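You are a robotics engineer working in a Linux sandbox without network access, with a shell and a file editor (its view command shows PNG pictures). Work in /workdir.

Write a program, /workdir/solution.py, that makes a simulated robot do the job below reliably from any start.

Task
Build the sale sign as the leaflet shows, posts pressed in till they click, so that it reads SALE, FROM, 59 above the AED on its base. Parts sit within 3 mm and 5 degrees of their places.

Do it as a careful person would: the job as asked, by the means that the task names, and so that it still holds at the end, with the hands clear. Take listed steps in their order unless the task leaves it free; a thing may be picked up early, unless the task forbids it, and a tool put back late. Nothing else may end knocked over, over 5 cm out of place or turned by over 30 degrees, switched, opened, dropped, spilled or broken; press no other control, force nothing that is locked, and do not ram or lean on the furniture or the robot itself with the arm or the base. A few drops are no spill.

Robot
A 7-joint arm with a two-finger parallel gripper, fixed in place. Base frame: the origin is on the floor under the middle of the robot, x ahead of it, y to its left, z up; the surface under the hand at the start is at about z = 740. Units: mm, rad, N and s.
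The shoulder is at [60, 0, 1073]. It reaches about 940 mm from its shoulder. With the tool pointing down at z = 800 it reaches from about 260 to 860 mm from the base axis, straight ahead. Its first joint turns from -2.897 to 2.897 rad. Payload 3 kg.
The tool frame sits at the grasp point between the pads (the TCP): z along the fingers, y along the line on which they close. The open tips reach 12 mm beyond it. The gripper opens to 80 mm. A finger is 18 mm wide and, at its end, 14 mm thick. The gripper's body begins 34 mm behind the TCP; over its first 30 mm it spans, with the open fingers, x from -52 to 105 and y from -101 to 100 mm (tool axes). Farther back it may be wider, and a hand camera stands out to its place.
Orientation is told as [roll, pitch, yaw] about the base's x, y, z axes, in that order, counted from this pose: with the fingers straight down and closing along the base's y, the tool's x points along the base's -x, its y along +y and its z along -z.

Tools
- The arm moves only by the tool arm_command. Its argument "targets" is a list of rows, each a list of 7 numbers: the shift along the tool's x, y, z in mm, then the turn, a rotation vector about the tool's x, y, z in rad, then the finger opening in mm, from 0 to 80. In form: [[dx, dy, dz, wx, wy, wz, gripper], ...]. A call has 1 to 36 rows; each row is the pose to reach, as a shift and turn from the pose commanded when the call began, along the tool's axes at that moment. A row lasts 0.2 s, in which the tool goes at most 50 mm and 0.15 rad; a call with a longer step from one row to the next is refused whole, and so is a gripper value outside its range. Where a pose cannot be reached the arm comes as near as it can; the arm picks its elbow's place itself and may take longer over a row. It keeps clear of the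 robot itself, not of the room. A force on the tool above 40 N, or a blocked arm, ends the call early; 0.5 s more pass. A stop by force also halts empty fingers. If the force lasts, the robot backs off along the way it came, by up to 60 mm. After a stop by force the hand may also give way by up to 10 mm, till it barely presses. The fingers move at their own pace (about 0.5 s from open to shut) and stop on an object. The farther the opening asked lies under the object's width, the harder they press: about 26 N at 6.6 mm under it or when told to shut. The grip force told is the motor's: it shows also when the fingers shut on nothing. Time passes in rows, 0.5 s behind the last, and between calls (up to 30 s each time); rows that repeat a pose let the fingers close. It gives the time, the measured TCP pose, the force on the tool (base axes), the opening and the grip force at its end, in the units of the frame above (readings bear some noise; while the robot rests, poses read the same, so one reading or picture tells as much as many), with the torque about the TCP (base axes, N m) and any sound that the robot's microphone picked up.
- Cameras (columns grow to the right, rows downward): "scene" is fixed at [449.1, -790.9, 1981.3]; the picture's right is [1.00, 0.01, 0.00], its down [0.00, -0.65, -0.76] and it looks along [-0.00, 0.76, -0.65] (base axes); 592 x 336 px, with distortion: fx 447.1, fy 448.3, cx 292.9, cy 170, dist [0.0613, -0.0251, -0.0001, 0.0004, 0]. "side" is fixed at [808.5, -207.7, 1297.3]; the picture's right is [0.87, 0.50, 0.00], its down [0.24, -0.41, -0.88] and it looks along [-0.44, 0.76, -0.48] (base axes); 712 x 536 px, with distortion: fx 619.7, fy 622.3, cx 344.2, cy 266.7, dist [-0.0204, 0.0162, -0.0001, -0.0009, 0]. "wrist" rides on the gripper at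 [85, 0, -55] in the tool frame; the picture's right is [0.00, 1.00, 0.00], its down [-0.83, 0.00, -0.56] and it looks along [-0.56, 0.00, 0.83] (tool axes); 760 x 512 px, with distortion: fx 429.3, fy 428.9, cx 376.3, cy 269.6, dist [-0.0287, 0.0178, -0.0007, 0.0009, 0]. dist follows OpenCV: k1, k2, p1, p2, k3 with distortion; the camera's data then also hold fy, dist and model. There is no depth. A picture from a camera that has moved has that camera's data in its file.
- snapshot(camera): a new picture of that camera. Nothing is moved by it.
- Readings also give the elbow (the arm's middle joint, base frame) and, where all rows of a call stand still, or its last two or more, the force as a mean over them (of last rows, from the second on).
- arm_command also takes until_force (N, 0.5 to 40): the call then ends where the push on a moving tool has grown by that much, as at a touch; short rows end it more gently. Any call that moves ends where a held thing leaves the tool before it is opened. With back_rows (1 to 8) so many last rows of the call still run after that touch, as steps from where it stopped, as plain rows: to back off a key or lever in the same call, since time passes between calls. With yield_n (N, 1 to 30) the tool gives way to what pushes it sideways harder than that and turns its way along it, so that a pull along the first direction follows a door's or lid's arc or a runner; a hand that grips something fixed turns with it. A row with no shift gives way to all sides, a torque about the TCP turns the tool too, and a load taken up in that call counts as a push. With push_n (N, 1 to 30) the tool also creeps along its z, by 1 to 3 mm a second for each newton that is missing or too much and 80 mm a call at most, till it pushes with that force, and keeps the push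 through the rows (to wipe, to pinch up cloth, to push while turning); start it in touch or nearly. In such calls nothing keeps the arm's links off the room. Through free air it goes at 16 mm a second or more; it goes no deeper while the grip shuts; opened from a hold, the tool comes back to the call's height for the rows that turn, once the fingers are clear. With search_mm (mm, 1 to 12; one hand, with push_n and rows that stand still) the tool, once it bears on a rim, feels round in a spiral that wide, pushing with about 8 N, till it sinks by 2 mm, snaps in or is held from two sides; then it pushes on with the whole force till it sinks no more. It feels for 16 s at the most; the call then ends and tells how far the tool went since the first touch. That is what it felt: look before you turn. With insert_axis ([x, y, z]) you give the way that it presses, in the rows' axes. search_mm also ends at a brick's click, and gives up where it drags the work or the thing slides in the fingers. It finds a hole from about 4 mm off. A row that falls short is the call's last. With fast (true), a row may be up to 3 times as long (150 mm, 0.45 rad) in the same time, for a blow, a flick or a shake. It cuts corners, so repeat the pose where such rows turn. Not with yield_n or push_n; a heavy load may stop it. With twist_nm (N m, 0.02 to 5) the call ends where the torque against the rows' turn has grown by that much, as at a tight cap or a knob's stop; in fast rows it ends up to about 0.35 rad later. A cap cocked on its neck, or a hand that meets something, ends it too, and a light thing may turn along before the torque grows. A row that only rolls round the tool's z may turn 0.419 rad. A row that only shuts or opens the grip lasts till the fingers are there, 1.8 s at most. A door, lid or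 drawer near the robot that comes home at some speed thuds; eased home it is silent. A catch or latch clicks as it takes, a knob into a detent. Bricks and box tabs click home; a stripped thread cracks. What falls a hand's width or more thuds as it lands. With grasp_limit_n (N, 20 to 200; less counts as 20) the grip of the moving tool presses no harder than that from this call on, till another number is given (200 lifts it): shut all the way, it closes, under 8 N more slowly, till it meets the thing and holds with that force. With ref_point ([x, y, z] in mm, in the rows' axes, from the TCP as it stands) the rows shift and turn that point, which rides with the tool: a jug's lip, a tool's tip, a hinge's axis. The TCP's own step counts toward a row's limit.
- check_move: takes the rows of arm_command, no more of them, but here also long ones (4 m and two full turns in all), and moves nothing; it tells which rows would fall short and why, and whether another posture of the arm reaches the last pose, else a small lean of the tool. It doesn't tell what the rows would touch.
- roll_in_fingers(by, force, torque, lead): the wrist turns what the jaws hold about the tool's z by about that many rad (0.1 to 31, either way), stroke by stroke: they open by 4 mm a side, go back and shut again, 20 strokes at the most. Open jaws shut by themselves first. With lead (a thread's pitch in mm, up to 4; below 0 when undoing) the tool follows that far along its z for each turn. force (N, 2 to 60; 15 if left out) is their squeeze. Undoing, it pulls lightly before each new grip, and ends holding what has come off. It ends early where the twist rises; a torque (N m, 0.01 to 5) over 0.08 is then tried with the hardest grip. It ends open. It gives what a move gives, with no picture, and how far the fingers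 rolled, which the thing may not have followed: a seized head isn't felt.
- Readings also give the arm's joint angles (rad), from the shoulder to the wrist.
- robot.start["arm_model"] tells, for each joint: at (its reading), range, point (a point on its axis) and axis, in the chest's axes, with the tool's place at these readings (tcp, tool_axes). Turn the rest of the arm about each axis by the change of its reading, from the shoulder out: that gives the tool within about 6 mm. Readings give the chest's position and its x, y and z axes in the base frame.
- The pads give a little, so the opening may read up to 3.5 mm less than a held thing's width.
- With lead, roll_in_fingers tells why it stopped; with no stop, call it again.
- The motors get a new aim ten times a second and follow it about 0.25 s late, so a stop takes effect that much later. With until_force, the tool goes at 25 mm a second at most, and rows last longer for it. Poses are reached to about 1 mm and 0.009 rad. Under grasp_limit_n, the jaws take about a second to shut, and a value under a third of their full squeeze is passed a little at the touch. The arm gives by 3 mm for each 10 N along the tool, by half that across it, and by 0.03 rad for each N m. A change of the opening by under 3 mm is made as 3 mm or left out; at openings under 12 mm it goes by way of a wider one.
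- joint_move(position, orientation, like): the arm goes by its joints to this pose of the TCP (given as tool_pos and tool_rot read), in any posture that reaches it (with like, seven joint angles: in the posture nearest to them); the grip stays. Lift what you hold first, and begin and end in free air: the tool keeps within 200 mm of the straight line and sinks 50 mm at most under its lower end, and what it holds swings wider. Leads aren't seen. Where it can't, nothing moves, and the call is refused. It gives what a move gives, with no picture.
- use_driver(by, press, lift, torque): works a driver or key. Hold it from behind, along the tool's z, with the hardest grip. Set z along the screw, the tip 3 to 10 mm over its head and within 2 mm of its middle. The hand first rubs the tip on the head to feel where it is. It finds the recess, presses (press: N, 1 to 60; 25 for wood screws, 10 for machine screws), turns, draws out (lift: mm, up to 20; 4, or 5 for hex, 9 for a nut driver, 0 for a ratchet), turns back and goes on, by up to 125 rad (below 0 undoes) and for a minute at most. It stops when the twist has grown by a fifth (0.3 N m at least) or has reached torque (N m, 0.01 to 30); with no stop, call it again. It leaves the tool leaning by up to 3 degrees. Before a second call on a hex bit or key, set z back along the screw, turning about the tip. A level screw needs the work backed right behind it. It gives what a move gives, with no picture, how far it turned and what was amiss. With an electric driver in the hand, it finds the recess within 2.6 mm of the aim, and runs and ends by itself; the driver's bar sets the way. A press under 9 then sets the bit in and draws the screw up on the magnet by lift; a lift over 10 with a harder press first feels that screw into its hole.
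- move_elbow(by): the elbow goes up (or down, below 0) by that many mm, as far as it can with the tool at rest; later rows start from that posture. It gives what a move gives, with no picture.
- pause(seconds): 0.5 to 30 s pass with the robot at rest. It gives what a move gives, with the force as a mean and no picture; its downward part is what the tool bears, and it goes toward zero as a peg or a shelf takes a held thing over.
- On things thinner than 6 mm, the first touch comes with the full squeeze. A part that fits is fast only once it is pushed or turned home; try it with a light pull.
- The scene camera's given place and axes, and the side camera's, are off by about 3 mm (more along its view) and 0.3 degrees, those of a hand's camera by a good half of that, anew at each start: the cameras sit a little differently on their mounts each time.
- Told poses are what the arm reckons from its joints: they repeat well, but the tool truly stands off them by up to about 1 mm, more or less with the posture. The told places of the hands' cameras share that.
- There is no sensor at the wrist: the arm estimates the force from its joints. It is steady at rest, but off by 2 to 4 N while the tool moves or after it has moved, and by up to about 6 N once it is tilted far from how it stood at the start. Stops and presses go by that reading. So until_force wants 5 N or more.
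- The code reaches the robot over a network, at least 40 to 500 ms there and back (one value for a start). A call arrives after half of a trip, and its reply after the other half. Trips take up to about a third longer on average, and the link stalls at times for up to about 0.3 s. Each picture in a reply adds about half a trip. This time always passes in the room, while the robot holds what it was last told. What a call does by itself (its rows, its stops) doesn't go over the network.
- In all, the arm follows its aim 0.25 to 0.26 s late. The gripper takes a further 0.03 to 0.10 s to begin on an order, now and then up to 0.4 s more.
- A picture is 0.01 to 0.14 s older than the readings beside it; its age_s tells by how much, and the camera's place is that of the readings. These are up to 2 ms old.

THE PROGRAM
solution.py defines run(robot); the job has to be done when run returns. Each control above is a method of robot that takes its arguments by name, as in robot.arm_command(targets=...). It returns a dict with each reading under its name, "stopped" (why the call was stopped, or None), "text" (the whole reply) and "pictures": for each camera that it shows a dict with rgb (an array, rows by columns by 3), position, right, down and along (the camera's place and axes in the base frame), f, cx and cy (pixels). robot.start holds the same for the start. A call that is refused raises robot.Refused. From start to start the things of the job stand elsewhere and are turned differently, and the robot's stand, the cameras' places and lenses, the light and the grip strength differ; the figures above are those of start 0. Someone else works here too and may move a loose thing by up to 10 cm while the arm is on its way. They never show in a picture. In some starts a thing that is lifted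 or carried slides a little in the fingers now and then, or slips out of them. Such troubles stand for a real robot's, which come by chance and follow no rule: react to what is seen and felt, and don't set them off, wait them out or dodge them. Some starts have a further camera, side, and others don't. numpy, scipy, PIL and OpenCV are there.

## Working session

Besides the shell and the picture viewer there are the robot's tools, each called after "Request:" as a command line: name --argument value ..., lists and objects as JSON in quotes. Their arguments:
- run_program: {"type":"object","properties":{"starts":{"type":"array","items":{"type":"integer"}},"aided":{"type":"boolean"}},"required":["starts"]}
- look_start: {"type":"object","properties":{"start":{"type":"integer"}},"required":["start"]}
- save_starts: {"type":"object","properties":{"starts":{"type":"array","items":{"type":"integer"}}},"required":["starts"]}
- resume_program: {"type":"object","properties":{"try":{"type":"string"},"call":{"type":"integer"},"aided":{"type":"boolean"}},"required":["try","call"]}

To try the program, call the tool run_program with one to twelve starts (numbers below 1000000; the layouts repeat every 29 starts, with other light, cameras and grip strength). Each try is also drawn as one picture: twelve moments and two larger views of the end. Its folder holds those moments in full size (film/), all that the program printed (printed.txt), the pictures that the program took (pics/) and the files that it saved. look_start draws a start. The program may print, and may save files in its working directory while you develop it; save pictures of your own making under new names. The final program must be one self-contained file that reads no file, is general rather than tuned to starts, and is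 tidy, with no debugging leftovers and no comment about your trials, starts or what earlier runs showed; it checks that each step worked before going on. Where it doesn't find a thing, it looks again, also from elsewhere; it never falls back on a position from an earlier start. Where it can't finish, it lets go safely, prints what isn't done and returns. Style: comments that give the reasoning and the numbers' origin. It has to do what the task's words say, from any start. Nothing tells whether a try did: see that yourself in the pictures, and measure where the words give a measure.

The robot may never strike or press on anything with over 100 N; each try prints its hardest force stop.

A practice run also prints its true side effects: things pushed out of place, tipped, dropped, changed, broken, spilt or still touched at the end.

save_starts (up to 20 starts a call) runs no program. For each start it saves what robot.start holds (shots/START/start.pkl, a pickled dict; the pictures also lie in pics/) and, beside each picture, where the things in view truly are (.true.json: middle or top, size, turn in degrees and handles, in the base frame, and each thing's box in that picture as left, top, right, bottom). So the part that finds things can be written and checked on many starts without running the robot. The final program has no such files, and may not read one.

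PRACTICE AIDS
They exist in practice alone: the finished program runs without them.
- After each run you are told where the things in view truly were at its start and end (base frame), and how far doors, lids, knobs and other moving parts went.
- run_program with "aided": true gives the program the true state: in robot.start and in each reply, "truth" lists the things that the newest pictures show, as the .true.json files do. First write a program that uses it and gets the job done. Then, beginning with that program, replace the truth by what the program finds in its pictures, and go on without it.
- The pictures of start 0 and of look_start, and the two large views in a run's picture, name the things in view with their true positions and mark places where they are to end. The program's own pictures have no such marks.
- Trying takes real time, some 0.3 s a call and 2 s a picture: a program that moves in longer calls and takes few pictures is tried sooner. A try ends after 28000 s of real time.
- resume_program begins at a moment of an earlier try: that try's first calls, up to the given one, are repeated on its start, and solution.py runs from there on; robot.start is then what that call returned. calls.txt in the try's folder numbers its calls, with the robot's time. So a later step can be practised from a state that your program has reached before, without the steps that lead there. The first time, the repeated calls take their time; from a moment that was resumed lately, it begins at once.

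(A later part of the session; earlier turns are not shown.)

```bash
cd /workdir; cat src/00_head.py src/10_geom.py src/20_parts.py src/40_scene.py
```

```text
import contextlib
import dataclasses
import functools
import itertools

import cv2
import numpy as np
from scipy.spatial.transform import Rotation

# ----------------------------------------------------------------------------
# Rigid poses (4 x 4 matrices)
# ----------------------------------------------------------------------------

UP = np.array([0.0, 0.0, 1.0])
FINGERS_DOWN = np.diag([-1.0, 1.0, -1.0])   # the tool's axes at roll = pitch = yaw = 0
inv = np.linalg.inv
norm = np.linalg.norm


def pose(position=(0, 0, 0), axes=None):
    T = np.eye(4)
    T[:3, 3] = position
    if axes is not None:
        u, _, vt = np.linalg.svd(axes)       # told axes are rounded: square them up
        T[:3, :3] = u @ vt
    return T


def twist(v):
    """The pose made of a shift v[:3] and a rotation vector v[3:]; or one pose for each row of v."""
    v = np.array(v, float)
    T = np.zeros(v.shape[:-1] + (4, 4))
    T[..., :3, :3] = cv2.Rodrigues(v[3:])[0] if v.ndim == 1 else Rotation.from_rotvec(v[:, 3:]).as_matrix()
    T[..., :3, 3], T[..., 3, 3] = v[..., :3], 1
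    return T


def untwist(T):
    return np.r_[T[:3, 3], Rotation.from_matrix(T[:3, :3]).as_rotvec()]


def at(x=0.0, y=0.0, z=0.0, yaw=0.0):
    return twist([x, y, z, 0, 0, yaw])


def yaw_of(T):
    return float(np.arctan2(T[1, 0], T[0, 0]))


def wrap(angle):
    return (angle + np.pi) % (2 * np.pi) - np.pi


def carry(T, points):
    """The points as one pose moves them, or as each of a stack of poses does."""
    return np.asarray(points, float) @ T[..., :3, :3].swapaxes(-1, -2) + (T[:3, 3] if T.ndim == 2 else T[:, None, :3, 3])


def unit(v):
    return v / (norm(v, axis=-1, keepdims=True) + 1e-9)


def raised(T, height):
    return at(z=height) @ T


def between(A, B, share):
    """The pose that lies this share of the straight way from A to B."""
    return A @ twist(untwist(inv(A) @ B) * share)


def hand_pose(x, y, z, yaw=0.0, pitch=0.0, roll=0.0):
    """Fingers down, closing along the y of a frame turned by yaw; the camera is on its -x side."""
    return at(x, y, z, yaw) @ twist([0, 0, 0, 0, pitch, 0]) @ twist([0, 0, 0, roll, 0, 0]) @ pose(axes=FINGERS_DOWN)


# ----------------------------------------------------------------------------
# The kit. Sizes (mm) are measured on the parts; where they lie is found anew.
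# ----------------------------------------------------------------------------

TABLE = 740.0


def box(x, y, z):
    """Bounds (2 x 3) from three pairs; a single number is a half width."""
    return np.array([(-s, s) if np.isscalar(s) else sorted(s) for s in (x, y, z)], float).T


def grid(*axes):
    return np.stack(np.meshgrid(*axes, indexing="ij"), -1).reshape(-1, len(axes)).astype(float)


def skin(boxes, step):
    """Points all over the faces of the boxes."""
    points = []
    for low, high in boxes:
        p = grid(*[np.linspace(a, b, int(np.ceil((b - a) / step)) + 1) for a, b in zip(low, high)])
        points.append(p[((p == low) | (p == high)).any(1)])
    return np.vstack(points)


class Shape:
    """A union of boxes: `boxes` give the edges that a camera sees, `hull` the room it takes."""

    def __init__(self, boxes, hull=None, step=4.0):
        self.boxes = np.array(boxes)
        self.hull = self.boxes if hull is None else np.array(hull)
        self.middle, self.size = self.hull[0].mean(0), self.hull[0, 1] - self.hull[0, 0]     # of its main body
        self.skin = skin(self.hull, 8)
        self.low, self.high = self.hull[:, 0].min(0), self.hull[:, 1].max(0)
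        axes, rows = np.eye(3), []
        for b, k, i, j in itertools.product(self.boxes, range(3), (0, 1), (0, 1)):
            u, v, length = (k + 1) % 3, (k + 2) % 3, b[1, k] - b[0, k]
            count = max(4, int(length / step))       # short edges tell as much as long ones
            inset = min(length * 0.35, step / 2)
            p = np.zeros((count, 3))
            p[:, k], p[:, u], p[:, v] = np.linspace(b[0, k] + inset, b[1, k] - inset, count), b[i, u], b[j, v]
            # Where boxes meet flush there is no edge to see.
            out_u, out_v = 0.1 * (2 * i - 1) * axes[u], 0.1 * (2 * j - 1) * axes[v]
            one, other, both = (self.holds(p + d) for d in (out_u - out_v, out_v - out_u, out_u + out_v))
            p = p[~(one | other | both) | ((one != other) & both)]
            rows.append(np.c_[p, np.tile(np.r_[axes[k], 10 * out_u, 10 * out_v], (len(p), 1))])
        self.edge, self.along, *self.faces = np.hsplit(np.vstack(rows), 4)     # faces: the two that meet there

    def holds(self, points):
        p = points[:, None]
        return ((p > self.boxes[:, 0]) & (p < self.boxes[:, 1])).all(-1).any(1)


def socket_block(half_x, half_y, z, sockets):
    """A block along x with a 16 x 12 socket at each of these places."""
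    ends = [-half_x] + [x + side for x in sockets for side in (-8, 8)] + [half_x]
    return ([box(half_x, (side * 6, side * half_y), z) for side in (-1, 1)]
            + [box(ends[i:i + 2], 6, z) for i in range(0, len(ends), 2)])


def post_shape(height, pin):
    """An H section with a groove to either side, counted from the shoulder over its tenon."""
    tenon = box(7.5, 5.5, (-TENON, 0))
    pins = [box(3, 3, (height, height + pin - 2))] if pin else []      # round, and pointed: a box of about its look
    return Shape([box(11, (2, 8), (0, height)), box(11, (-8, -2), (0, height)), box(5, 2, (0, height)), tenon] + pins,
                 [box(11, 8, (0, height)), tenon, box(3.5, 3.5, (0, height + pin))], step=3)


TENON, PIN = 18.0, 13.0
LONG, SHORT = 192.0, 98.0               # the posts from shoulder to top
BASE_TOP, HOLDER_TOP, RACK_FLOOR, RAIL_TOP = 34.0, 29.0, 8.0, 22.0
POST_X = 82.0                           # the outer sockets of the base, and the bar's holes
HOLDER_X = 60.0
SLOTS = (-62.5, -2.5, 62.5)             # the rack's slots, from its front to its back

# The things on the table have their origin on it, under their middle, and face their own -y.
BASE = Shape([box(110, 50, (0, 12.5))] + socket_block(100, 20, (12.5, BASE_TOP), (-POST_X, 0, POST_X)),
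             [box(110, 50, (0, 12.5)), box(100, 20, (0, BASE_TOP))])
HOLDER = Shape([box(100, 35, (0, 10))] + socket_block(90, 20, (10, HOLDER_TOP), (-HOLDER_X, 0, HOLDER_X)),
               [box(100, 35, (0, 10)), box(90, 20, (10, HOLDER_TOP))])
RACK = Shape([box(124.5, 87, (0, RACK_FLOOR))]
             + [box(124.5, (y + side * 2.5, y + side * 10), (RACK_FLOOR, RAIL_TOP)) for y in SLOTS for side in (-1, 1)],
             [box(125, 87.5, (0, RACK_FLOOR))] + [box(125, (y - 10.5, y + 10.5), (0, RAIL_TOP)) for y in SLOTS], step=6)
BAR = Shape([box(98, 11, (0, 16))], step=3)
LONG_POST, SHORT_POST = post_shape(LONG, PIN), post_shape(SHORT, 0)
# Cards stand on their origin, printed on the -y face.
NUMBER, FROM, SALE = (Shape([box(w / 2, 1.5, (0, h))], step=3) for w, h in ((70, 100), (152, 40), (152, 50)))
POSTS, CARDS = (LONG_POST, SHORT_POST), (NUMBER, FROM, SALE)
LEAFLET_SIZE, LEAFLET_LEAN = (420.0, 297.0), 0.47     # an A3 board that leans back


class Thing:
    """A shape at a pose T: in the base frame, or in the tool frame while it is held."""

    def __init__(self, name, shape, local, on=None):
        self.name, self.shape = name, shape
        self.on, self.local = on, local     # the thing that it stands in and moves with, and its pose there
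        self.held = False
        self.lost = False       # it has moved by itself: T is only where it was last
        self.print = None       # of a card: how its front looks
        self.read = True        # of a card: whether that print was seen since it fell, so that its top is known

    @property
    def T(self):
        return self.local if self.on is None else self.on.T @ self.local

    @T.setter
    def T(self, T):
        self.local = T if self.on is None else inv(self.on.T) @ T

    def corners(self, T=None):
        return carry(self.T if T is None else T, grid(*self.shape.hull[0].T))

    def off(self, T):
        """How far its farthest corner is from where it would be at the pose T."""
        return norm(self.corners() - self.corners(T), axis=1).max()

    def lying(self, rank=0):
        """A frame in its middle, with z along its most (or second most) upright axis and x along the
        longer of the other two; and its half sizes in that frame."""
        size, axes = self.shape.size, np.eye(3)
        k = np.argsort(-abs(self.T[2, :3]))[rank]
        x, z = axes[(size * (1 - axes[k])).argmax()], axes[k] * np.sign(self.T[2, k])
        frame = pose(self.shape.middle, np.array([x, np.cross(z, x), z]).T)
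        return frame, size @ abs(frame[:3, :3]) / 2


# ----------------------------------------------------------------------------
# What is where
# ----------------------------------------------------------------------------

ON_TABLE = (5, 5, 0, 0, 0, 0.05)        # spreads for a thing that stands flat


def on_table_top(x, y):
    """Farther in is the robot's own stand; farther out, nothing could be fetched."""
    return (np.hypot(x, y) > 300) & (np.hypot(x, y) < 1080)


class Scene:
    """The things of the job, as last seen."""

    def __init__(self):
        self.base = Thing("base", BASE, None)
        self.holder = Thing("post holder", HOLDER, None)
        self.rack = Thing("card rack", RACK, None)
        self.bar = Thing("top bar", BAR, None)
        self.posts = [Thing(name, shape, at(x, 0, HOLDER_TOP), self.holder) for name, shape, x in (
            ("first long post", LONG_POST, 0), ("short post", SHORT_POST, -HOLDER_X), ("second long post", LONG_POST, HOLDER_X))]
        self.numbers = [Thing("number card", NUMBER, at(x, SLOTS[2], RACK_FLOOR), self.rack) for x in (-85, 0, 85)]
        self.strips = [Thing(name, shape, at(10, y, RACK_FLOOR), self.rack)
                       for name, shape, y in (("FROM", FROM, SLOTS[0]), ("SALE", SALE, SLOTS[1]))]
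        self.parts = self.posts + self.numbers + self.strips
        self.leaflet = None
        self.table = None       # a polygon that surely lies on the table top

    def things(self, but=()):
        """All that has been found."""
        every = [self.base, self.holder, self.rack, self.bar, self.leaflet] + self.parts
        return [t for t in every if t and t not in but and (t.on or t).local is not None]

    def fixtures(self):
        """Those that stand on the table by themselves."""
        return [t for t in (self.base, self.holder, self.rack, self.bar) if t.local is not None and not (t.on or t.held)]

    def contents(self, thing):
        return [t for t in self.things() if t.on is thing]

    @contextlib.contextmanager
    def supposing(self):
        """Things may be moved about in thought; afterwards all are back."""
        kept = [(thing, thing.on, thing.local, thing.held) for thing in self.things()]
        try:
            yield
        finally:
            for thing, *state in kept:
                thing.on, thing.local, thing.held = state

    def refine(self, views, thing, reach, step):
        """Fits a thing that stands on the table; gives the share of its edges that were met."""
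        things, turn_step = self.things(), step / thing.shape.high[0]
        changes = flat_changes(reach, step, (reach // step + 1) // 2 * turn_step, turn_step)
        search_edges(views, thing, changes, things, cost=0.002 * norm(changes[:, :2], axis=1), blur=0.6 + 0.3 * step)
        # What is pressed into the base shows its place too; in holder and rack the parts have play.
        group = [thing] + [t for t in self.posts if t.on is thing is self.base]
        share, count = fit_edges(views, group, ON_TABLE, things)
        return share if count > 30 else 0.0

    def review(self, views, but):
        """What falls may knock other things a little aside."""
        for thing in self.fixtures():
            before = thing.T
            if thing is not but and self.refine(views, thing, 12, 2) < 0.45:
                thing.T = before

    def refine_part(self, views, part):
        """Fits a part that is about to be taken; gives the share of its edges that were met."""
        things = self.things()
        if part.on is self.holder:
            spread = (0.5, 0.5, 0.5, 0.01, 0.01, 0.02)
        elif part.on is self.rack:      # a card may lean, and stand anywhere along its slot
            lean = np.arange(-0.15, 0.151, 0.5 / part.shape.high[2])
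            search_edges(views, part, grid([0], (-1, -0.5, 0, 0.5, 1), [0], lean, [0], [0]), things)
            fit_edges(views, [part], (0, 0.7, 0, 0.02, 0, 0.01), things)
            along = grid(np.arange(-6, 6.1, 0.25), [0], [0], [0], [0], [0])
            search_edges(views, part, along, things, cost=0.01 * abs(along[:, 0]))
            spread = (1, 0.7, 0.3, 0.02, 0, 0.01)
        else:       # one picture does not tell heights well, so only where it lies on the table is fitted
            frame = part.lying()[0]
            changes = flat_changes(3, 0.5, 0.02, 0.005)
            search_edges(views, part, frame @ twist(changes) @ inv(frame), things, cost=0.01 * norm(changes, axis=1))
            upright = abs(frame[:3, 2]).round()
            spread = np.r_[1 - upright, 0.01 * upright]
        return fit_edges(views, [part], spread, things, (4, 3, 2))[0]

    def refine_held(self, view, part):
        """Fits the part in the hand. Between the pads it can only have sunk or swung, so that is searched for."""
        start, spread, found = part.T, (0.7, 0.7, 0.5, 0.012, 0.006, 0.01), []
        fit_edges([view], [part], spread, [part], (6, 4, 3, 2))
        part.T = twist(untwist(part.T @ inv(start)) * (0, 1, 0, 1, 0, 1)) @ start
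        square, lever = part.T, norm(part.corners(), axis=1).max()
        sinks, swings = grid(np.arange(-3, 28, 0.4), np.arange(-0.3, 0.3, 0.5 / lever)).T
        changes = np.c_[np.outer(sinks, unit(-view.hand[2, :3] * (1, 0, 1))), np.outer(swings, (0, 1, 0))]
        for slipped in (False, True):
            part.T = square
            if slipped:
                search_edges([view], part, changes, [part], cost=0.003 * np.hypot(sinks, swings * lever))
            share, _ = fit_edges([view], [part], spread, [part], (3, 2, 2))
            found.append((share - 0.1 * slipped, share, part.T))
        log("held", [f[1] for f in found], untwist(found[1][2] @ inv(start))[[0, 2, 4]] * (1, 1, 1e3))  #DBG
        _, share, part.T = max(found, key=lambda f: f[0])
        return share

    def seated(self, view, part):
        """Whether a part is seen at its place in the sign: within 2.5 mm, and a card with its print upright."""
        things, place = self.things(), part.T
        with self.supposing():
            middle = at(*part.shape.middle)
            changes = grid([0], [0], np.arange(-2, 14.1, 0.5), [0], np.arange(-7, 7.1, 0.5) / part.shape.size.max(), [0])
            search_edges([view], part, middle @ twist(changes) @ inv(middle), things,
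                         cost=0.01 * (abs(changes[:, 2]) + 100 * abs(changes[:, 4])))
            share, count = fit_edges([view], [part], (0.7, 0.2, 1, 0.003, 0.005, 0.003), things)
            off = part.off(place)
        front = part.shape in CARDS and carry(inv(place), view.told[:3, 3])[1] < -100
        match = print_match([view], part, things) if front else 1.0
        log("seated", part.name, share, count, off, match)  #DBG
        return share > 0.4 and off < 2.5 and match > 0.5

    def lay_flat(self, views, part):
        """A part that seems to lie flat on the table does so exactly."""
        frame, half = part.lying()
        T = part.T @ frame
        flat = at(*T[:2, 3], TABLE + half[2], yaw_of(T)) @ inv(frame)
        if part.off(flat) < 3.5:
            part.T = flat
            self.refine_part(views, part)

    def orient(self, views, card):
        """Tells the card's front and top from its print. Where none shows, the side that was seen is its back."""
        things, matches = self.things(), []
        poses = card.T @ half_turns(card.shape)
        for card.T in poses:
            matches.append(print_match(views, card, things))
        card.read = max(matches) > 0.5
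        log("orient", matches)  #DBG
        if card.read:
            card.T = poses[np.argmax(matches)]
        else:
            eye = np.mean([view.told[:3, 3] for view in views], 0)
            card.T = max(poses, key=lambda T: np.sign(carry(inv(T), eye)[1]) + T[2, 2] / 2)

    def seat(self, part):
        """Notes if a loose part stands upright in the holder or the rack."""
        carrier = self.holder if part.shape in POSTS else self.rack
        T = part.T
        local = inv(carrier.T) @ T
        if part.shape in POSTS:
            inside = min(norm(local[:3, 3] - (x, 0, HOLDER_TOP)) for x in (-HOLDER_X, 0, HOLDER_X)) < 4
        else:
            inside = abs(local[0, 3]) < RACK.high[0] and min(norm(local[1:3, 3] - (y, RACK_FLOOR)) for y in SLOTS) < 4
        if inside and local[2, 2] > 0.98 and part is not self.bar:
            part.on, part.local = carrier, local

    def locate(self, views, thing, allowed=on_table_top):
        """Looks for a thing by its colour and size, then by its edges. Tells whether it is found."""
        before, contents = thing.local, [t for t in self.parts if t.on is thing]
        plan = colour_map(views, "black" if thing in (self.base, self.bar) else "wood", 11, self.things(but=[thing] + contents))
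        best = (0.0, before)
        for score, T in find_patches(plan, *thing.shape.high[:2], allowed):
            if before is not None:      # it may have been moved, but will not have been turned round
                turns = [np.pi * (abs(yaw_of(inv(before) @ T)) > np.pi / 2)]
            else:
                turns = (0, np.pi) if contents else (0,)
            ways = []
            for turn in turns:
                thing.T = T @ at(yaw=turn)
                share = self.refine(views, thing, 16, 2)
                with self.supposing():
                    standing = [fit_edges(views, [t], (2, 2, 0, 0, 0, 0), self.things())[0] for t in contents[:5]]
                ways.append((share + np.mean(standing or [0]), share, thing.T))
            _, share, T = max(ways, key=lambda way: way[0])
            best = max(best, (score * share, T), key=lambda b: b[0])
        thing.local = best[1] if best[0] > 0.3 else before
        log("locate", thing.name, best[0])  #DBG
        return best[0] > 0.3

    def face_base(self, views):
        """Turns the base's frame so that the red label with the AED is on its -y side. Tells whether that was seen."""
        label = grid(np.linspace(-70, 40, 23), [-20.2], [19, 23, 27])
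        seen = []
        for _ in range(2):
            seen.append(colour_share(views, self.base, label, "red", self.things()))
            self.base.T = self.base.T @ at(yaw=np.pi)
        log("label", seen)  #DBG
        if seen[1][0] > seen[0][0]:
            self.base.T = self.base.T @ at(yaw=np.pi)
        return max(seen)[0] > 0.3 and min(seen)[0] < 0.15

    def read_numbers(self, views):
        """Names the cards by the two upper side strokes: 5 has the left one, 3 the right one, 9 both."""
        names = {(True, False): "5", (False, True): "3", (True, True): "9"}
        for card in self.numbers:
            fit_edges(views, [card], (3, 0.5, 0, 0.02, 0, 0), self.things())
            strokes = []
            for side in (-1, 1):
                rows = [colour_share(views, card, grid(side * np.linspace(6, 26, 21), [-1.6], [z]), "red", self.things())
                        for z in (60, 63, 66)]
                strokes.append(min(1 - red if count else 0 for red, count in rows))
            log("digit", strokes, card.local[:3, 3])  #DBG
            card.name = names.get(tuple(bool(stroke > 0.15) for stroke in strokes), "unread card")
        for card in self.strips:
            self.refine_part(views, card)
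        for card in self.numbers + self.strips:
            card.print = print_of(views, card, self.things())
        log("prints", [(np.isfinite(c.print).mean(), np.nanstd(c.print)) for c in self.numbers + self.strips])  #DBG
        return {"5", "9"} <= {card.name for card in self.numbers} and all(np.isfinite(c.print).mean() > 0.3 for c in self.strips)
```

```bash
cd /workdir; cat src/60_steps.py src/70_arm.py
```

```text
# ----------------------------------------------------------------------------
# How each part may be taken and put in
# ----------------------------------------------------------------------------

@dataclasses.dataclass(eq=False)
class Step:
    """One part and where it is to go."""
    part: Thing
    carrier: Thing      # what it goes into or onto
    places: list        # the poses on the carrier that would do
    grips: list         # (cost, tool pose in the part's frame), the cheapest first
    entry: float = 0.0  # how far above its place the part begins to go in
    slide: float = 0.0  # how much of that way it may slide by itself
    gap: float = 20.0   # how much wider than the part the fingers open, to come and to go

    def span(self, grip):
        return abs(grip[:3, 1]).round() @ self.part.shape.size

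    def opening(self, grip):
        return min(self.span(grip) + self.gap, 80.0)


@dataclasses.dataclass
class Stroke:
    """A straight way down: where it begins and ends, and the posture at its beginning."""
    cost: float
    top: np.ndarray
    end: np.ndarray
    posture: np.ndarray


@dataclasses.dataclass
class Transfer:
    """One way to do a step."""
    cost: float
    step: Step
    grip: np.ndarray
    descent: Stroke
    place: np.ndarray


TILTS = (0, -0.15, 0.15, -0.3, 0.3)     # in the plane of the pads: gains reach or room


def by_cost(grips):
    return sorted(grips, key=lambda grip: grip[0])


def grips_at(height, offsets):
    """Grips from above, either way round. An offset is towards the camera, which then sees that end."""
    return by_cost((abs(tilt) * 8 + cost, at(yaw=flip) @ hand_pose(-offset, 0, height, pitch=tilt))
                   for offset, cost in offsets for tilt in TILTS for flip in (0, np.pi))


def any_grips(part):
    """Grips from above on a part that lies any way. With the hand leaning by 45 degrees one way at
    the taking and the other way at the putting, a part gets a quarter turn."""
    grips = []
    for rank in (0, 1):
        frame, half = part.lying(rank)
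        if (part.T @ frame)[2, 2] < 0.5 or half[1] > 36:
            continue
        # The fingers' lowest corner goes this far below the part's top: nearly to the table, or
        # less where something is in the way, or beyond a flat card that has room under it.
        flat = half[2] < 3
        depths = (12, 1.8) if flat else (min(2 * half[2] - 3, 27), min(2 * half[2] - 7, 19))
        places = np.linspace(11 - half[0], half[0] - 11, 3 + 2 * int(half[0] / 35))
        for x, tilt, flip, (i, depth) in itertools.product(
                places, (0, -0.4, 0.4, -0.8, 0.8), (0, np.pi), enumerate(depths)):
            height = half[2] - depth + 12 * np.cos(tilt) + 9 * abs(np.sin(tilt))
            cost = rank + 0.4 * i + abs(tilt) * (1.5 if flat else 0.3) + abs(x) / 300
            grips.append((cost, frame @ hand_pose(x, 0, height, flip, tilt)))
    return by_cost(grips)


def post_step(post, base, sockets):
    # 13 mm below the top, the pads lie fully on the post and the pin stays 8 mm off the hand's body.
    return Step(post, base, [at(x, 0, BASE_TOP, yaw) for x in sockets for yaw in (0, np.pi)],
                grips_at(post.shape.size[2] - 13, [(0, 0)]), entry=TENON)


def card_step(card, base, x, z):
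    # The hand cannot follow a card all the way down between the posts. It is let go
    # once both its edges run at least 16 mm deep in their grooves.
    number = card.shape is NUMBER
    offsets = [(0, 0), (4, 0.05), (-4, 0.05), (15, 0.5)] if number else [(15, 0), (0, 0.1), (36, 0.2), (57, 0.6), (-57, 2.5)]
    return Step(card, base, [at(x, 0, BASE_TOP + z)], grips_at(card.shape.size[2] - 7, offsets),
                entry=LONG - z, slide=(SHORT if number else LONG - z) - 16)


def bar_step(bar, base):
    # The tips stay 3 mm above the table.
    return Step(bar, base, [at(0, 0, BASE_TOP + LONG, yaw) for yaw in (0, np.pi)],
                grips_at(15, [(28, 0), (50, 0.6), (-30, 2.5), (70, 3)]), entry=PIN)


class Planner:
    def __init__(self, kinematics, scene):
        self.kinematics, self.scene = kinematics, scene
        self.spurned = []       # poses of the tool from which a loose part could not be taken

    def stroke(self, top, end, opening, things, least=0):
        if not all(map(self.kinematics.within_reach, (top, end))) or hand_room([end], opening, things)[0] < least:
            return None
        poses = line(top, end, 25)
        free = hand_room(poses, opening, things).min()
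        found = free >= least and self.kinematics.follow(poses, things)
        return Stroke(found[0] + 0.1 * max(5 - free, 0), top, end, found[1][0]) if found else None

    def descent(self, thing, grip, opening, short=0):
        """Down to a grip (or so far short of it), from where the tips are 15 mm above all that stands beside it."""
        end = raised(thing.T @ grip, short)
        if end[2, 2] > -0.4 or any(norm(untwist(inv(T) @ end) * (1, 1, 1, 30, 30, 30)) < 6 for T in self.spurned):
            return None
        neighbours = self.scene.contents(thing.on or thing) + [thing]
        height = max(carry(t.T, t.shape.skin)[:, 2].max() for t in neighbours) + 27
        return self.stroke(raised(end, max(height - end[2, 3], 40)), end, opening, self.scene.things())

    def insertion(self, step, place, grip, lenient=False):
        """From 15 mm above the entry down to where the part is let go. Once it is in the hand, and
        sits a little otherwise than planned, the margins may be used up in part."""
        home, things = step.carrier.T @ place @ grip, self.scene.things(but=[step.part])
        top, opening = raised(home, step.entry + 15), step.opening(grip)
        if home[2, 2] > 0.1 or not self.kinematics.within_reach(top):
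            return None
        slides = np.arange(0, step.slide + 1, 4.0)[::-1]
        free = np.minimum.accumulate(hand_room([raised(home, s) for s in slides], opening, things))
        if free[0] < -2.5 * lenient:
            return None
        slide = slides[free >= min(free[0], 2)].min()
        stroke = self.stroke(top, raised(home, slide), opening, things, -2.5 * lenient)
        if stroke:
            stroke.cost += slide / 60
        return stroke

    def transfer(self, step, thorough=True):
        """The best way to do a step (unless thorough, the first), or None."""
        best = None
        for cost, grip in step.grips:
            if best and (cost > best.cost - 0.3 or not thorough):
                break
            descent = self.descent(step.part, grip, step.opening(grip))
            for place in step.places if descent else ():
                insertion = self.insertion(step, place, grip)
                if insertion and (not best or cost + descent.cost + insertion.cost < best.cost):
                    best = Transfer(cost + descent.cost + insertion.cost, step, grip, descent, place)
                    if not thorough:
                        break
        return best

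    def vacant(self, step):
        """The step without the sockets that are taken."""
        taken = [t.local[:3, 3] for t in self.scene.contents(step.carrier) if t is not step.part]
        return dataclasses.replace(step, places=[p for p in step.places if all(norm(p[:3, 3] - spot) > 10 for spot in taken)])

    # ---- bringing a fallen part back into play

    def rack_places(self, card, turns):
        """Where the card could stand in the rack, turned so in its own plane; its middle 15 mm inside the rack's ends."""
        others = self.scene.things(but=[card, self.scene.rack])
        places = [at(x, y, RACK_FLOOR + card.shape.size[2 if turn == 0 else 0] / 2, yaw)
                  @ twist([0, 0, 0, 0, turn, 0]) @ at(*-card.shape.middle)
                  for x in np.linspace(-108, 108, 11) for y in SLOTS for yaw in (0, np.pi) for turn in turns]
        return [place for place, free in zip(places, room(self.scene.rack.T @ places, card.shape.skin, others)) if free > 4]

    def table_places(self, part):
        """The roomiest spots to lay the part down, with the side up that is up now."""
        frame, half = part.lying()
        lie = at(z=-carry(inv(frame), part.shape.skin)[:, 2].min()) @ inv(frame)
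        if part is self.scene.bar and half[2] > half[1]:
            # On its narrow side the bar cannot be rolled in a grip, as a finger would end up under it.
            # It is let go low down, rolled beyond the 36 degrees at which it tips over.
            lie = at(z=45) @ twist([0, 0, 0, 0.75, 0, 0]) @ inv(frame)
        others = self.scene.things(but=[part])
        spots = np.array([p for p in grid(MAP_X[::6], MAP_Y[::6], [TABLE + 10]) if cv2.pointPolygonTest(self.scene.table, p[:2], False) > 0])
        far = norm(spots[:, :2] - self.kinematics.shoulder[:2], axis=1)
        merit = distance(spots, others, 150) - 0.5 * np.maximum(far - 650, 0)
        places = []
        for _ in range(4):
            x, y, _ = spots[merit.argmax()]
            places += [at(x, y, 0, yaw) @ lie for yaw in np.arange(8) * np.pi / 4]
            merit[norm(spots[:, :2] - (x, y), axis=1) < 70] = -np.inf
        return [place for place, free in zip(places, room(TABLE_TOP.T @ places, part.shape.skin, others)) if free > 12]

    def stages(self, step):
        """The steps that a part may take from where it lies: the nearer to its goal, the earlier."""
        part, scene = step.part, self.scene
        anyhow = Step(part, TABLE_TOP, [], any_grips(part), gap=13)
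        if part.read:
            yield step
        if part.shape in POSTS:
            yield dataclasses.replace(step, grips=anyhow.grips, gap=anyhow.gap)
            sockets = [at(x, 0, HOLDER_TOP, yaw) for x in (0, -HOLDER_X, HOLDER_X) for yaw in (0, np.pi)]
            yield self.vacant(dataclasses.replace(anyhow, carrier=scene.holder, places=sockets, entry=TENON))
        for turns in ((0,), (-np.pi / 2, np.pi / 2)) if part.shape in CARDS else ():
            yield dataclasses.replace(anyhow, carrier=scene.rack, places=self.rack_places(part, turns), entry=RAIL_TOP - RACK_FLOOR)
        yield dataclasses.replace(anyhow, places=self.table_places(part))

    def detour(self, step):
        """The next transfer for a part that is not as it came. It is best if a further one will be possible after it."""
        part, fallback = step.part, None
        for number, stage in enumerate(self.stages(step)):
            for _ in range(6):
                transfer = self.transfer(stage, thorough=len(stage.places) < 8)
                if transfer is None:
                    break
                if stage.carrier is step.carrier:
                    return transfer
                with self.scene.supposing():
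                    part.on, part.local = None, stage.carrier.T @ transfer.place
                    nearer = [step] * (not part.read) + list(itertools.islice(self.stages(step), number))
                    if any(self.transfer(other, thorough=False) for other in nearer):
                        return transfer
                fallback = fallback or transfer
                stage.places = [place for place in stage.places if norm(place - transfer.place) > 25 * (stage.carrier is self.scene.rack)]
        return fallback

    # ---- sliding things within reach

    def possible(self, steps):
        """Whether these steps could be done in turn."""
        if not steps:
            return True
        step = steps[0]
        for spot in {tuple(place[:3, 3]) for place in self.vacant(step).places}:
            places = [p for p in step.places if tuple(p[:3, 3]) == spot]
            if self.transfer(dataclasses.replace(step, places=places), thorough=False):
                with self.scene.supposing():
                    step.part.on, step.part.local = step.carrier, places[0]
                    if self.possible(steps[1:]):
                        return True
        return False

    def roomy(self, step, limit):
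        """Whether a grip that costs less than the limit would do, with 10 mm of reach to spare: a slide is not exact."""
        farther = at(*10 * unit(step.part.T[:2, 3] - self.kinematics.shoulder[:2])) @ step.part.T
        grips = [(cost, grip) for cost, grip in step.grips if cost < limit and self.kinematics.within_reach(farther @ grip)]
        return self.transfer(dataclasses.replace(step, grips=grips), thorough=False) is not None

    def all_roomy(self, steps, after=()):
        """Whether these steps would be easy to do in turn, once those others are done."""
        with self.scene.supposing():
            for step in [*after, *steps]:
                if step in steps and not self.roomy(self.vacant(step), 2.4 if step.part is self.scene.bar else 0.7):
                    return False
                step.part.on, step.part.local = step.carrier, self.vacant(step).places[0]
        return True

    def placeable(self, steps, spare=0):
        """Whether each part could be put in with a plain grip, wherever it comes from, with so much reach to spare."""
        base = self.scene.base
        with self.scene.supposing():
            base.T = at(*spare * unit(base.T[:2, 3] - self.kinematics.shoulder[:2])) @ base.T
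            for step in map(self.vacant, steps):
                if not any(self.insertion(step, place, grip) for place in step.places for cost, grip in step.grips if cost < 0.7):
                    return False
                step.part.on, step.part.local = base, step.places[0]
        return True

    def graspable(self, part):
        step = Step(part, TABLE_TOP, [], any_grips(part), gap=25)
        return any(self.descent(part, grip, step.opening(grip)) for _, grip in step.grips if (part.T @ grip)[2, 2] < -0.95)

    def handles(self, thing):
        """Where a thing can be taken hold of to slide it: (grip, opening, pressed from above)."""
        def grips(xs, y, height, opening):
            return [(hand_pose(x, y, height, flip), opening, False) for x in xs for flip in (0, np.pi)]

        scene = self.scene
        if thing is scene.rack:     # by its front rails, the hand's body just above the strips
            return grips((10, -35, 55), SLOTS[0], RAIL_TOP + 7, 38)
        if thing is scene.base:
            return grips((0, -41, 41), 0, BASE_TOP - 4, 60)
        if thing is scene.holder:
            return grips((0, -30, -60, 30, 60), 0, HOLDER_TOP - 3, 58)
        # A part that lies beyond all grips is drawn along under the two fingertips, the hand leaning.
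        frame, half = thing.lying()
        tips = [(frame @ hand_pose(x, 0, half[2], yaw, lean) @ at(9 * np.sign(lean), 0, -12), opening, True)
                for x, opening in ((0, min(60, half[0])), (-half[0] / 2, 0), (half[0] / 2, 0))
                for lean in (0.25, -0.25, 0.4, -0.4, 0.55, -0.55, 0.7) for yaw in (-np.pi / 2, np.pi / 2)]
        return (grips((0, -40, 40, -75, 75), 0, 15, 44) if thing is scene.bar else []) + tips

    def slide(self, thing, descent, opening, goal):
        """Whether the hand can take the thing from that descent to the goal, and rise there."""
        others = self.scene.things(but=[thing] + self.scene.contents(thing))
        poses = [T @ inv(thing.T) @ descent.end for T in line(thing.T, goal)]
        poses.append(raised(poses[-1], 30))
        return (hand_room(poses, opening, others).min() >= 0
                and self.kinematics.follow(line(descent.top, descent.end, 40) + poses, others, descent.posture) is not None)

    def shift(self, thing, good, goals=None):
        """The least slide of a thing after which good() holds: (descent, opening, pressed, goal), or None."""
        scene, shoulder = self.scene, self.kinematics.shoulder[:2]
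        if goals is None:
            turn, step = (0.2, 14) if thing in (scene.base, scene.holder, scene.rack) else (0.3, 18)
            changes = grid(np.arange(-12, 13) * step, np.arange(-12, 13) * step, np.arange(-2, 3) * turn)
            changes = changes[np.argsort(norm(changes * (1, 1, 160), axis=1))][1:]
            middle = carry(thing.T, thing.shape.middle)[:2]
            goals = [at(*middle + (x, y), 0, yaw) @ at(*-middle) @ thing.T for x, y, yaw in changes
                     if np.hypot(x, y) <= 12 * step and norm(middle + (x, y) - shoulder) < max(norm(middle - shoulder) + 1, 650)]
        moving = [thing] + scene.contents(thing)
        points = np.vstack([carry(inv(thing.T) @ t.T, t.shape.skin[::3]) for t in moving])
        others, handles = scene.things(but=moving), None
        need = min(10, room([thing.T], points, others)[0] - 1)
        for goal in goals:
            if room([goal], points, others)[0] < need:
                continue
            with scene.supposing():
                thing.T = goal
                useful = good()
            if not useful or room(line(thing.T, goal, 10), points, others).min() < need:
                continue
            if handles is None:
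                handles = [(self.descent(thing, grip, opening, 3 * pressed), opening, pressed)
                           for grip, opening, pressed in self.handles(thing)]
                handles = [handle for handle in handles if handle[0]]
            if not handles:
                break
            for descent, opening, pressed in handles:
                if self.slide(thing, descent, opening, goal):
                    return descent, opening, pressed, goal
        return None

    def viewpoint(self, point, bearings, slants, distances, opening, load):
        """A free pose from which the camera looks at the point; the earlier of each choice is preferred."""
        things = self.scene.things(but=[load])
        for (i, bearing), (j, slant), (k, far) in sorted(
                itertools.product(*map(enumerate, (bearings, slants, distances))), key=lambda c: sum(n for n, _ in c)):
            T = hand_pose(0, 0, 0, bearing, CAMERA_SLANT - slant)
            T[:3, 3] = point - carry(T @ CAMERA, [0, -0.1 * far, far])      # a little above the fingers in the picture
            clear = load is None or room([T @ load.T], load.shape.skin, things + [TABLE_TOP])[0] > 20
            if clear and self.kinematics.within_reach(T) and hand_room([T], opening, things)[0] > 20:
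                found = self.kinematics.follow([T], things)
                if found and found[0] < 2:
                    return T, found[1][0]
        return None


# ----------------------------------------------------------------------------
# Moving
# ----------------------------------------------------------------------------

class Trouble(Exception):
    """Something did not go as planned; the step may be tried again."""


class GiveUp(Exception):
    """The job cannot be finished."""


class Arm:
    """The robot's controls, in terms of tool poses."""

    def __init__(self, robot):
        self.robot, self.grip, self.clicks = robot, 80.0, 0
        self.note(robot.start)
        self.aim = self.T

    def note(self, reply):
        self.T = pose(reply["tool_pos"], Rotation.from_euler("xyz", reply["tool_rot"]).as_matrix() @ FINGERS_DOWN)
        self.q, self.opening = np.array(reply["joint angles"]), reply["opening"]
        self.force, self.stopped = np.array(reply["contact_force"]), reply["stopped"]
        heard = [line for line in reply["text"].splitlines() if line.startswith("heard")]
        self.clicks += any("snap" in line or "click" in line for line in heard)
        if self.stopped:        # the robot then takes the pose that it has as the commanded one
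            self.aim = self.T
        odd(reply)  #DBG

    def move(self, goal, step=30.0, **options):
        """Straight to a pose. Tells whether the move ran to its end."""
        while True:
            change = untwist(inv(self.aim) @ goal)
            count = int(max(norm(change[:3]) / step, norm(change[3:]) / 0.1)) + 1
            rows = [[*(change * (i + 1) / count).tolist(), self.grip] for i in range(min(count, 36))]
            self.aim = self.aim @ twist(rows[-1][:6])
            self.note(self.robot.arm_command(targets=rows, **options))
            if self.stopped or count <= 36:
                return not self.stopped

    def lower(self, depth, force, step=3.0):
        """Down (or up) till a touch with this force. Tells whether there was one."""
        return not self.move(raised(self.aim, -depth), step, until_force=force)

    def jump(self, goal, posture):
        """To a pose by the joints."""
        turn = Rotation.from_matrix(goal[:3, :3] @ FINGERS_DOWN).as_euler("xyz")
        try:
            reply = self.robot.joint_move(position=goal[:3, 3].tolist(), orientation=turn.tolist(), like=posture.tolist())
        except self.robot.Refused as refusal:
            raise Trouble(f"a move was refused ({refusal})") from refusal
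        self.aim = goal
        self.note(reply)
        return not self.stopped

    def jaws(self, opening):
        if opening != self.grip:
            self.grip = float(opening)
            self.note(self.robot.arm_command(targets=[[0, 0, 0, 0, 0, 0, self.grip]]))

    def shut(self, gently):
        """Gently is the least that the gripper has, 20 N; the jaws then take a second longer."""
        self.grip = 0.0
        self.note(self.robot.arm_command(targets=[[0] * 7] * (8 if gently else 1), grasp_limit_n=20 if gently else 200))

    def rest(self, seconds=0.5):
        self.note(self.robot.pause(seconds=seconds))

    def picture(self):
        return self.robot.snapshot(camera="wrist")["pictures"]["wrist"]
```

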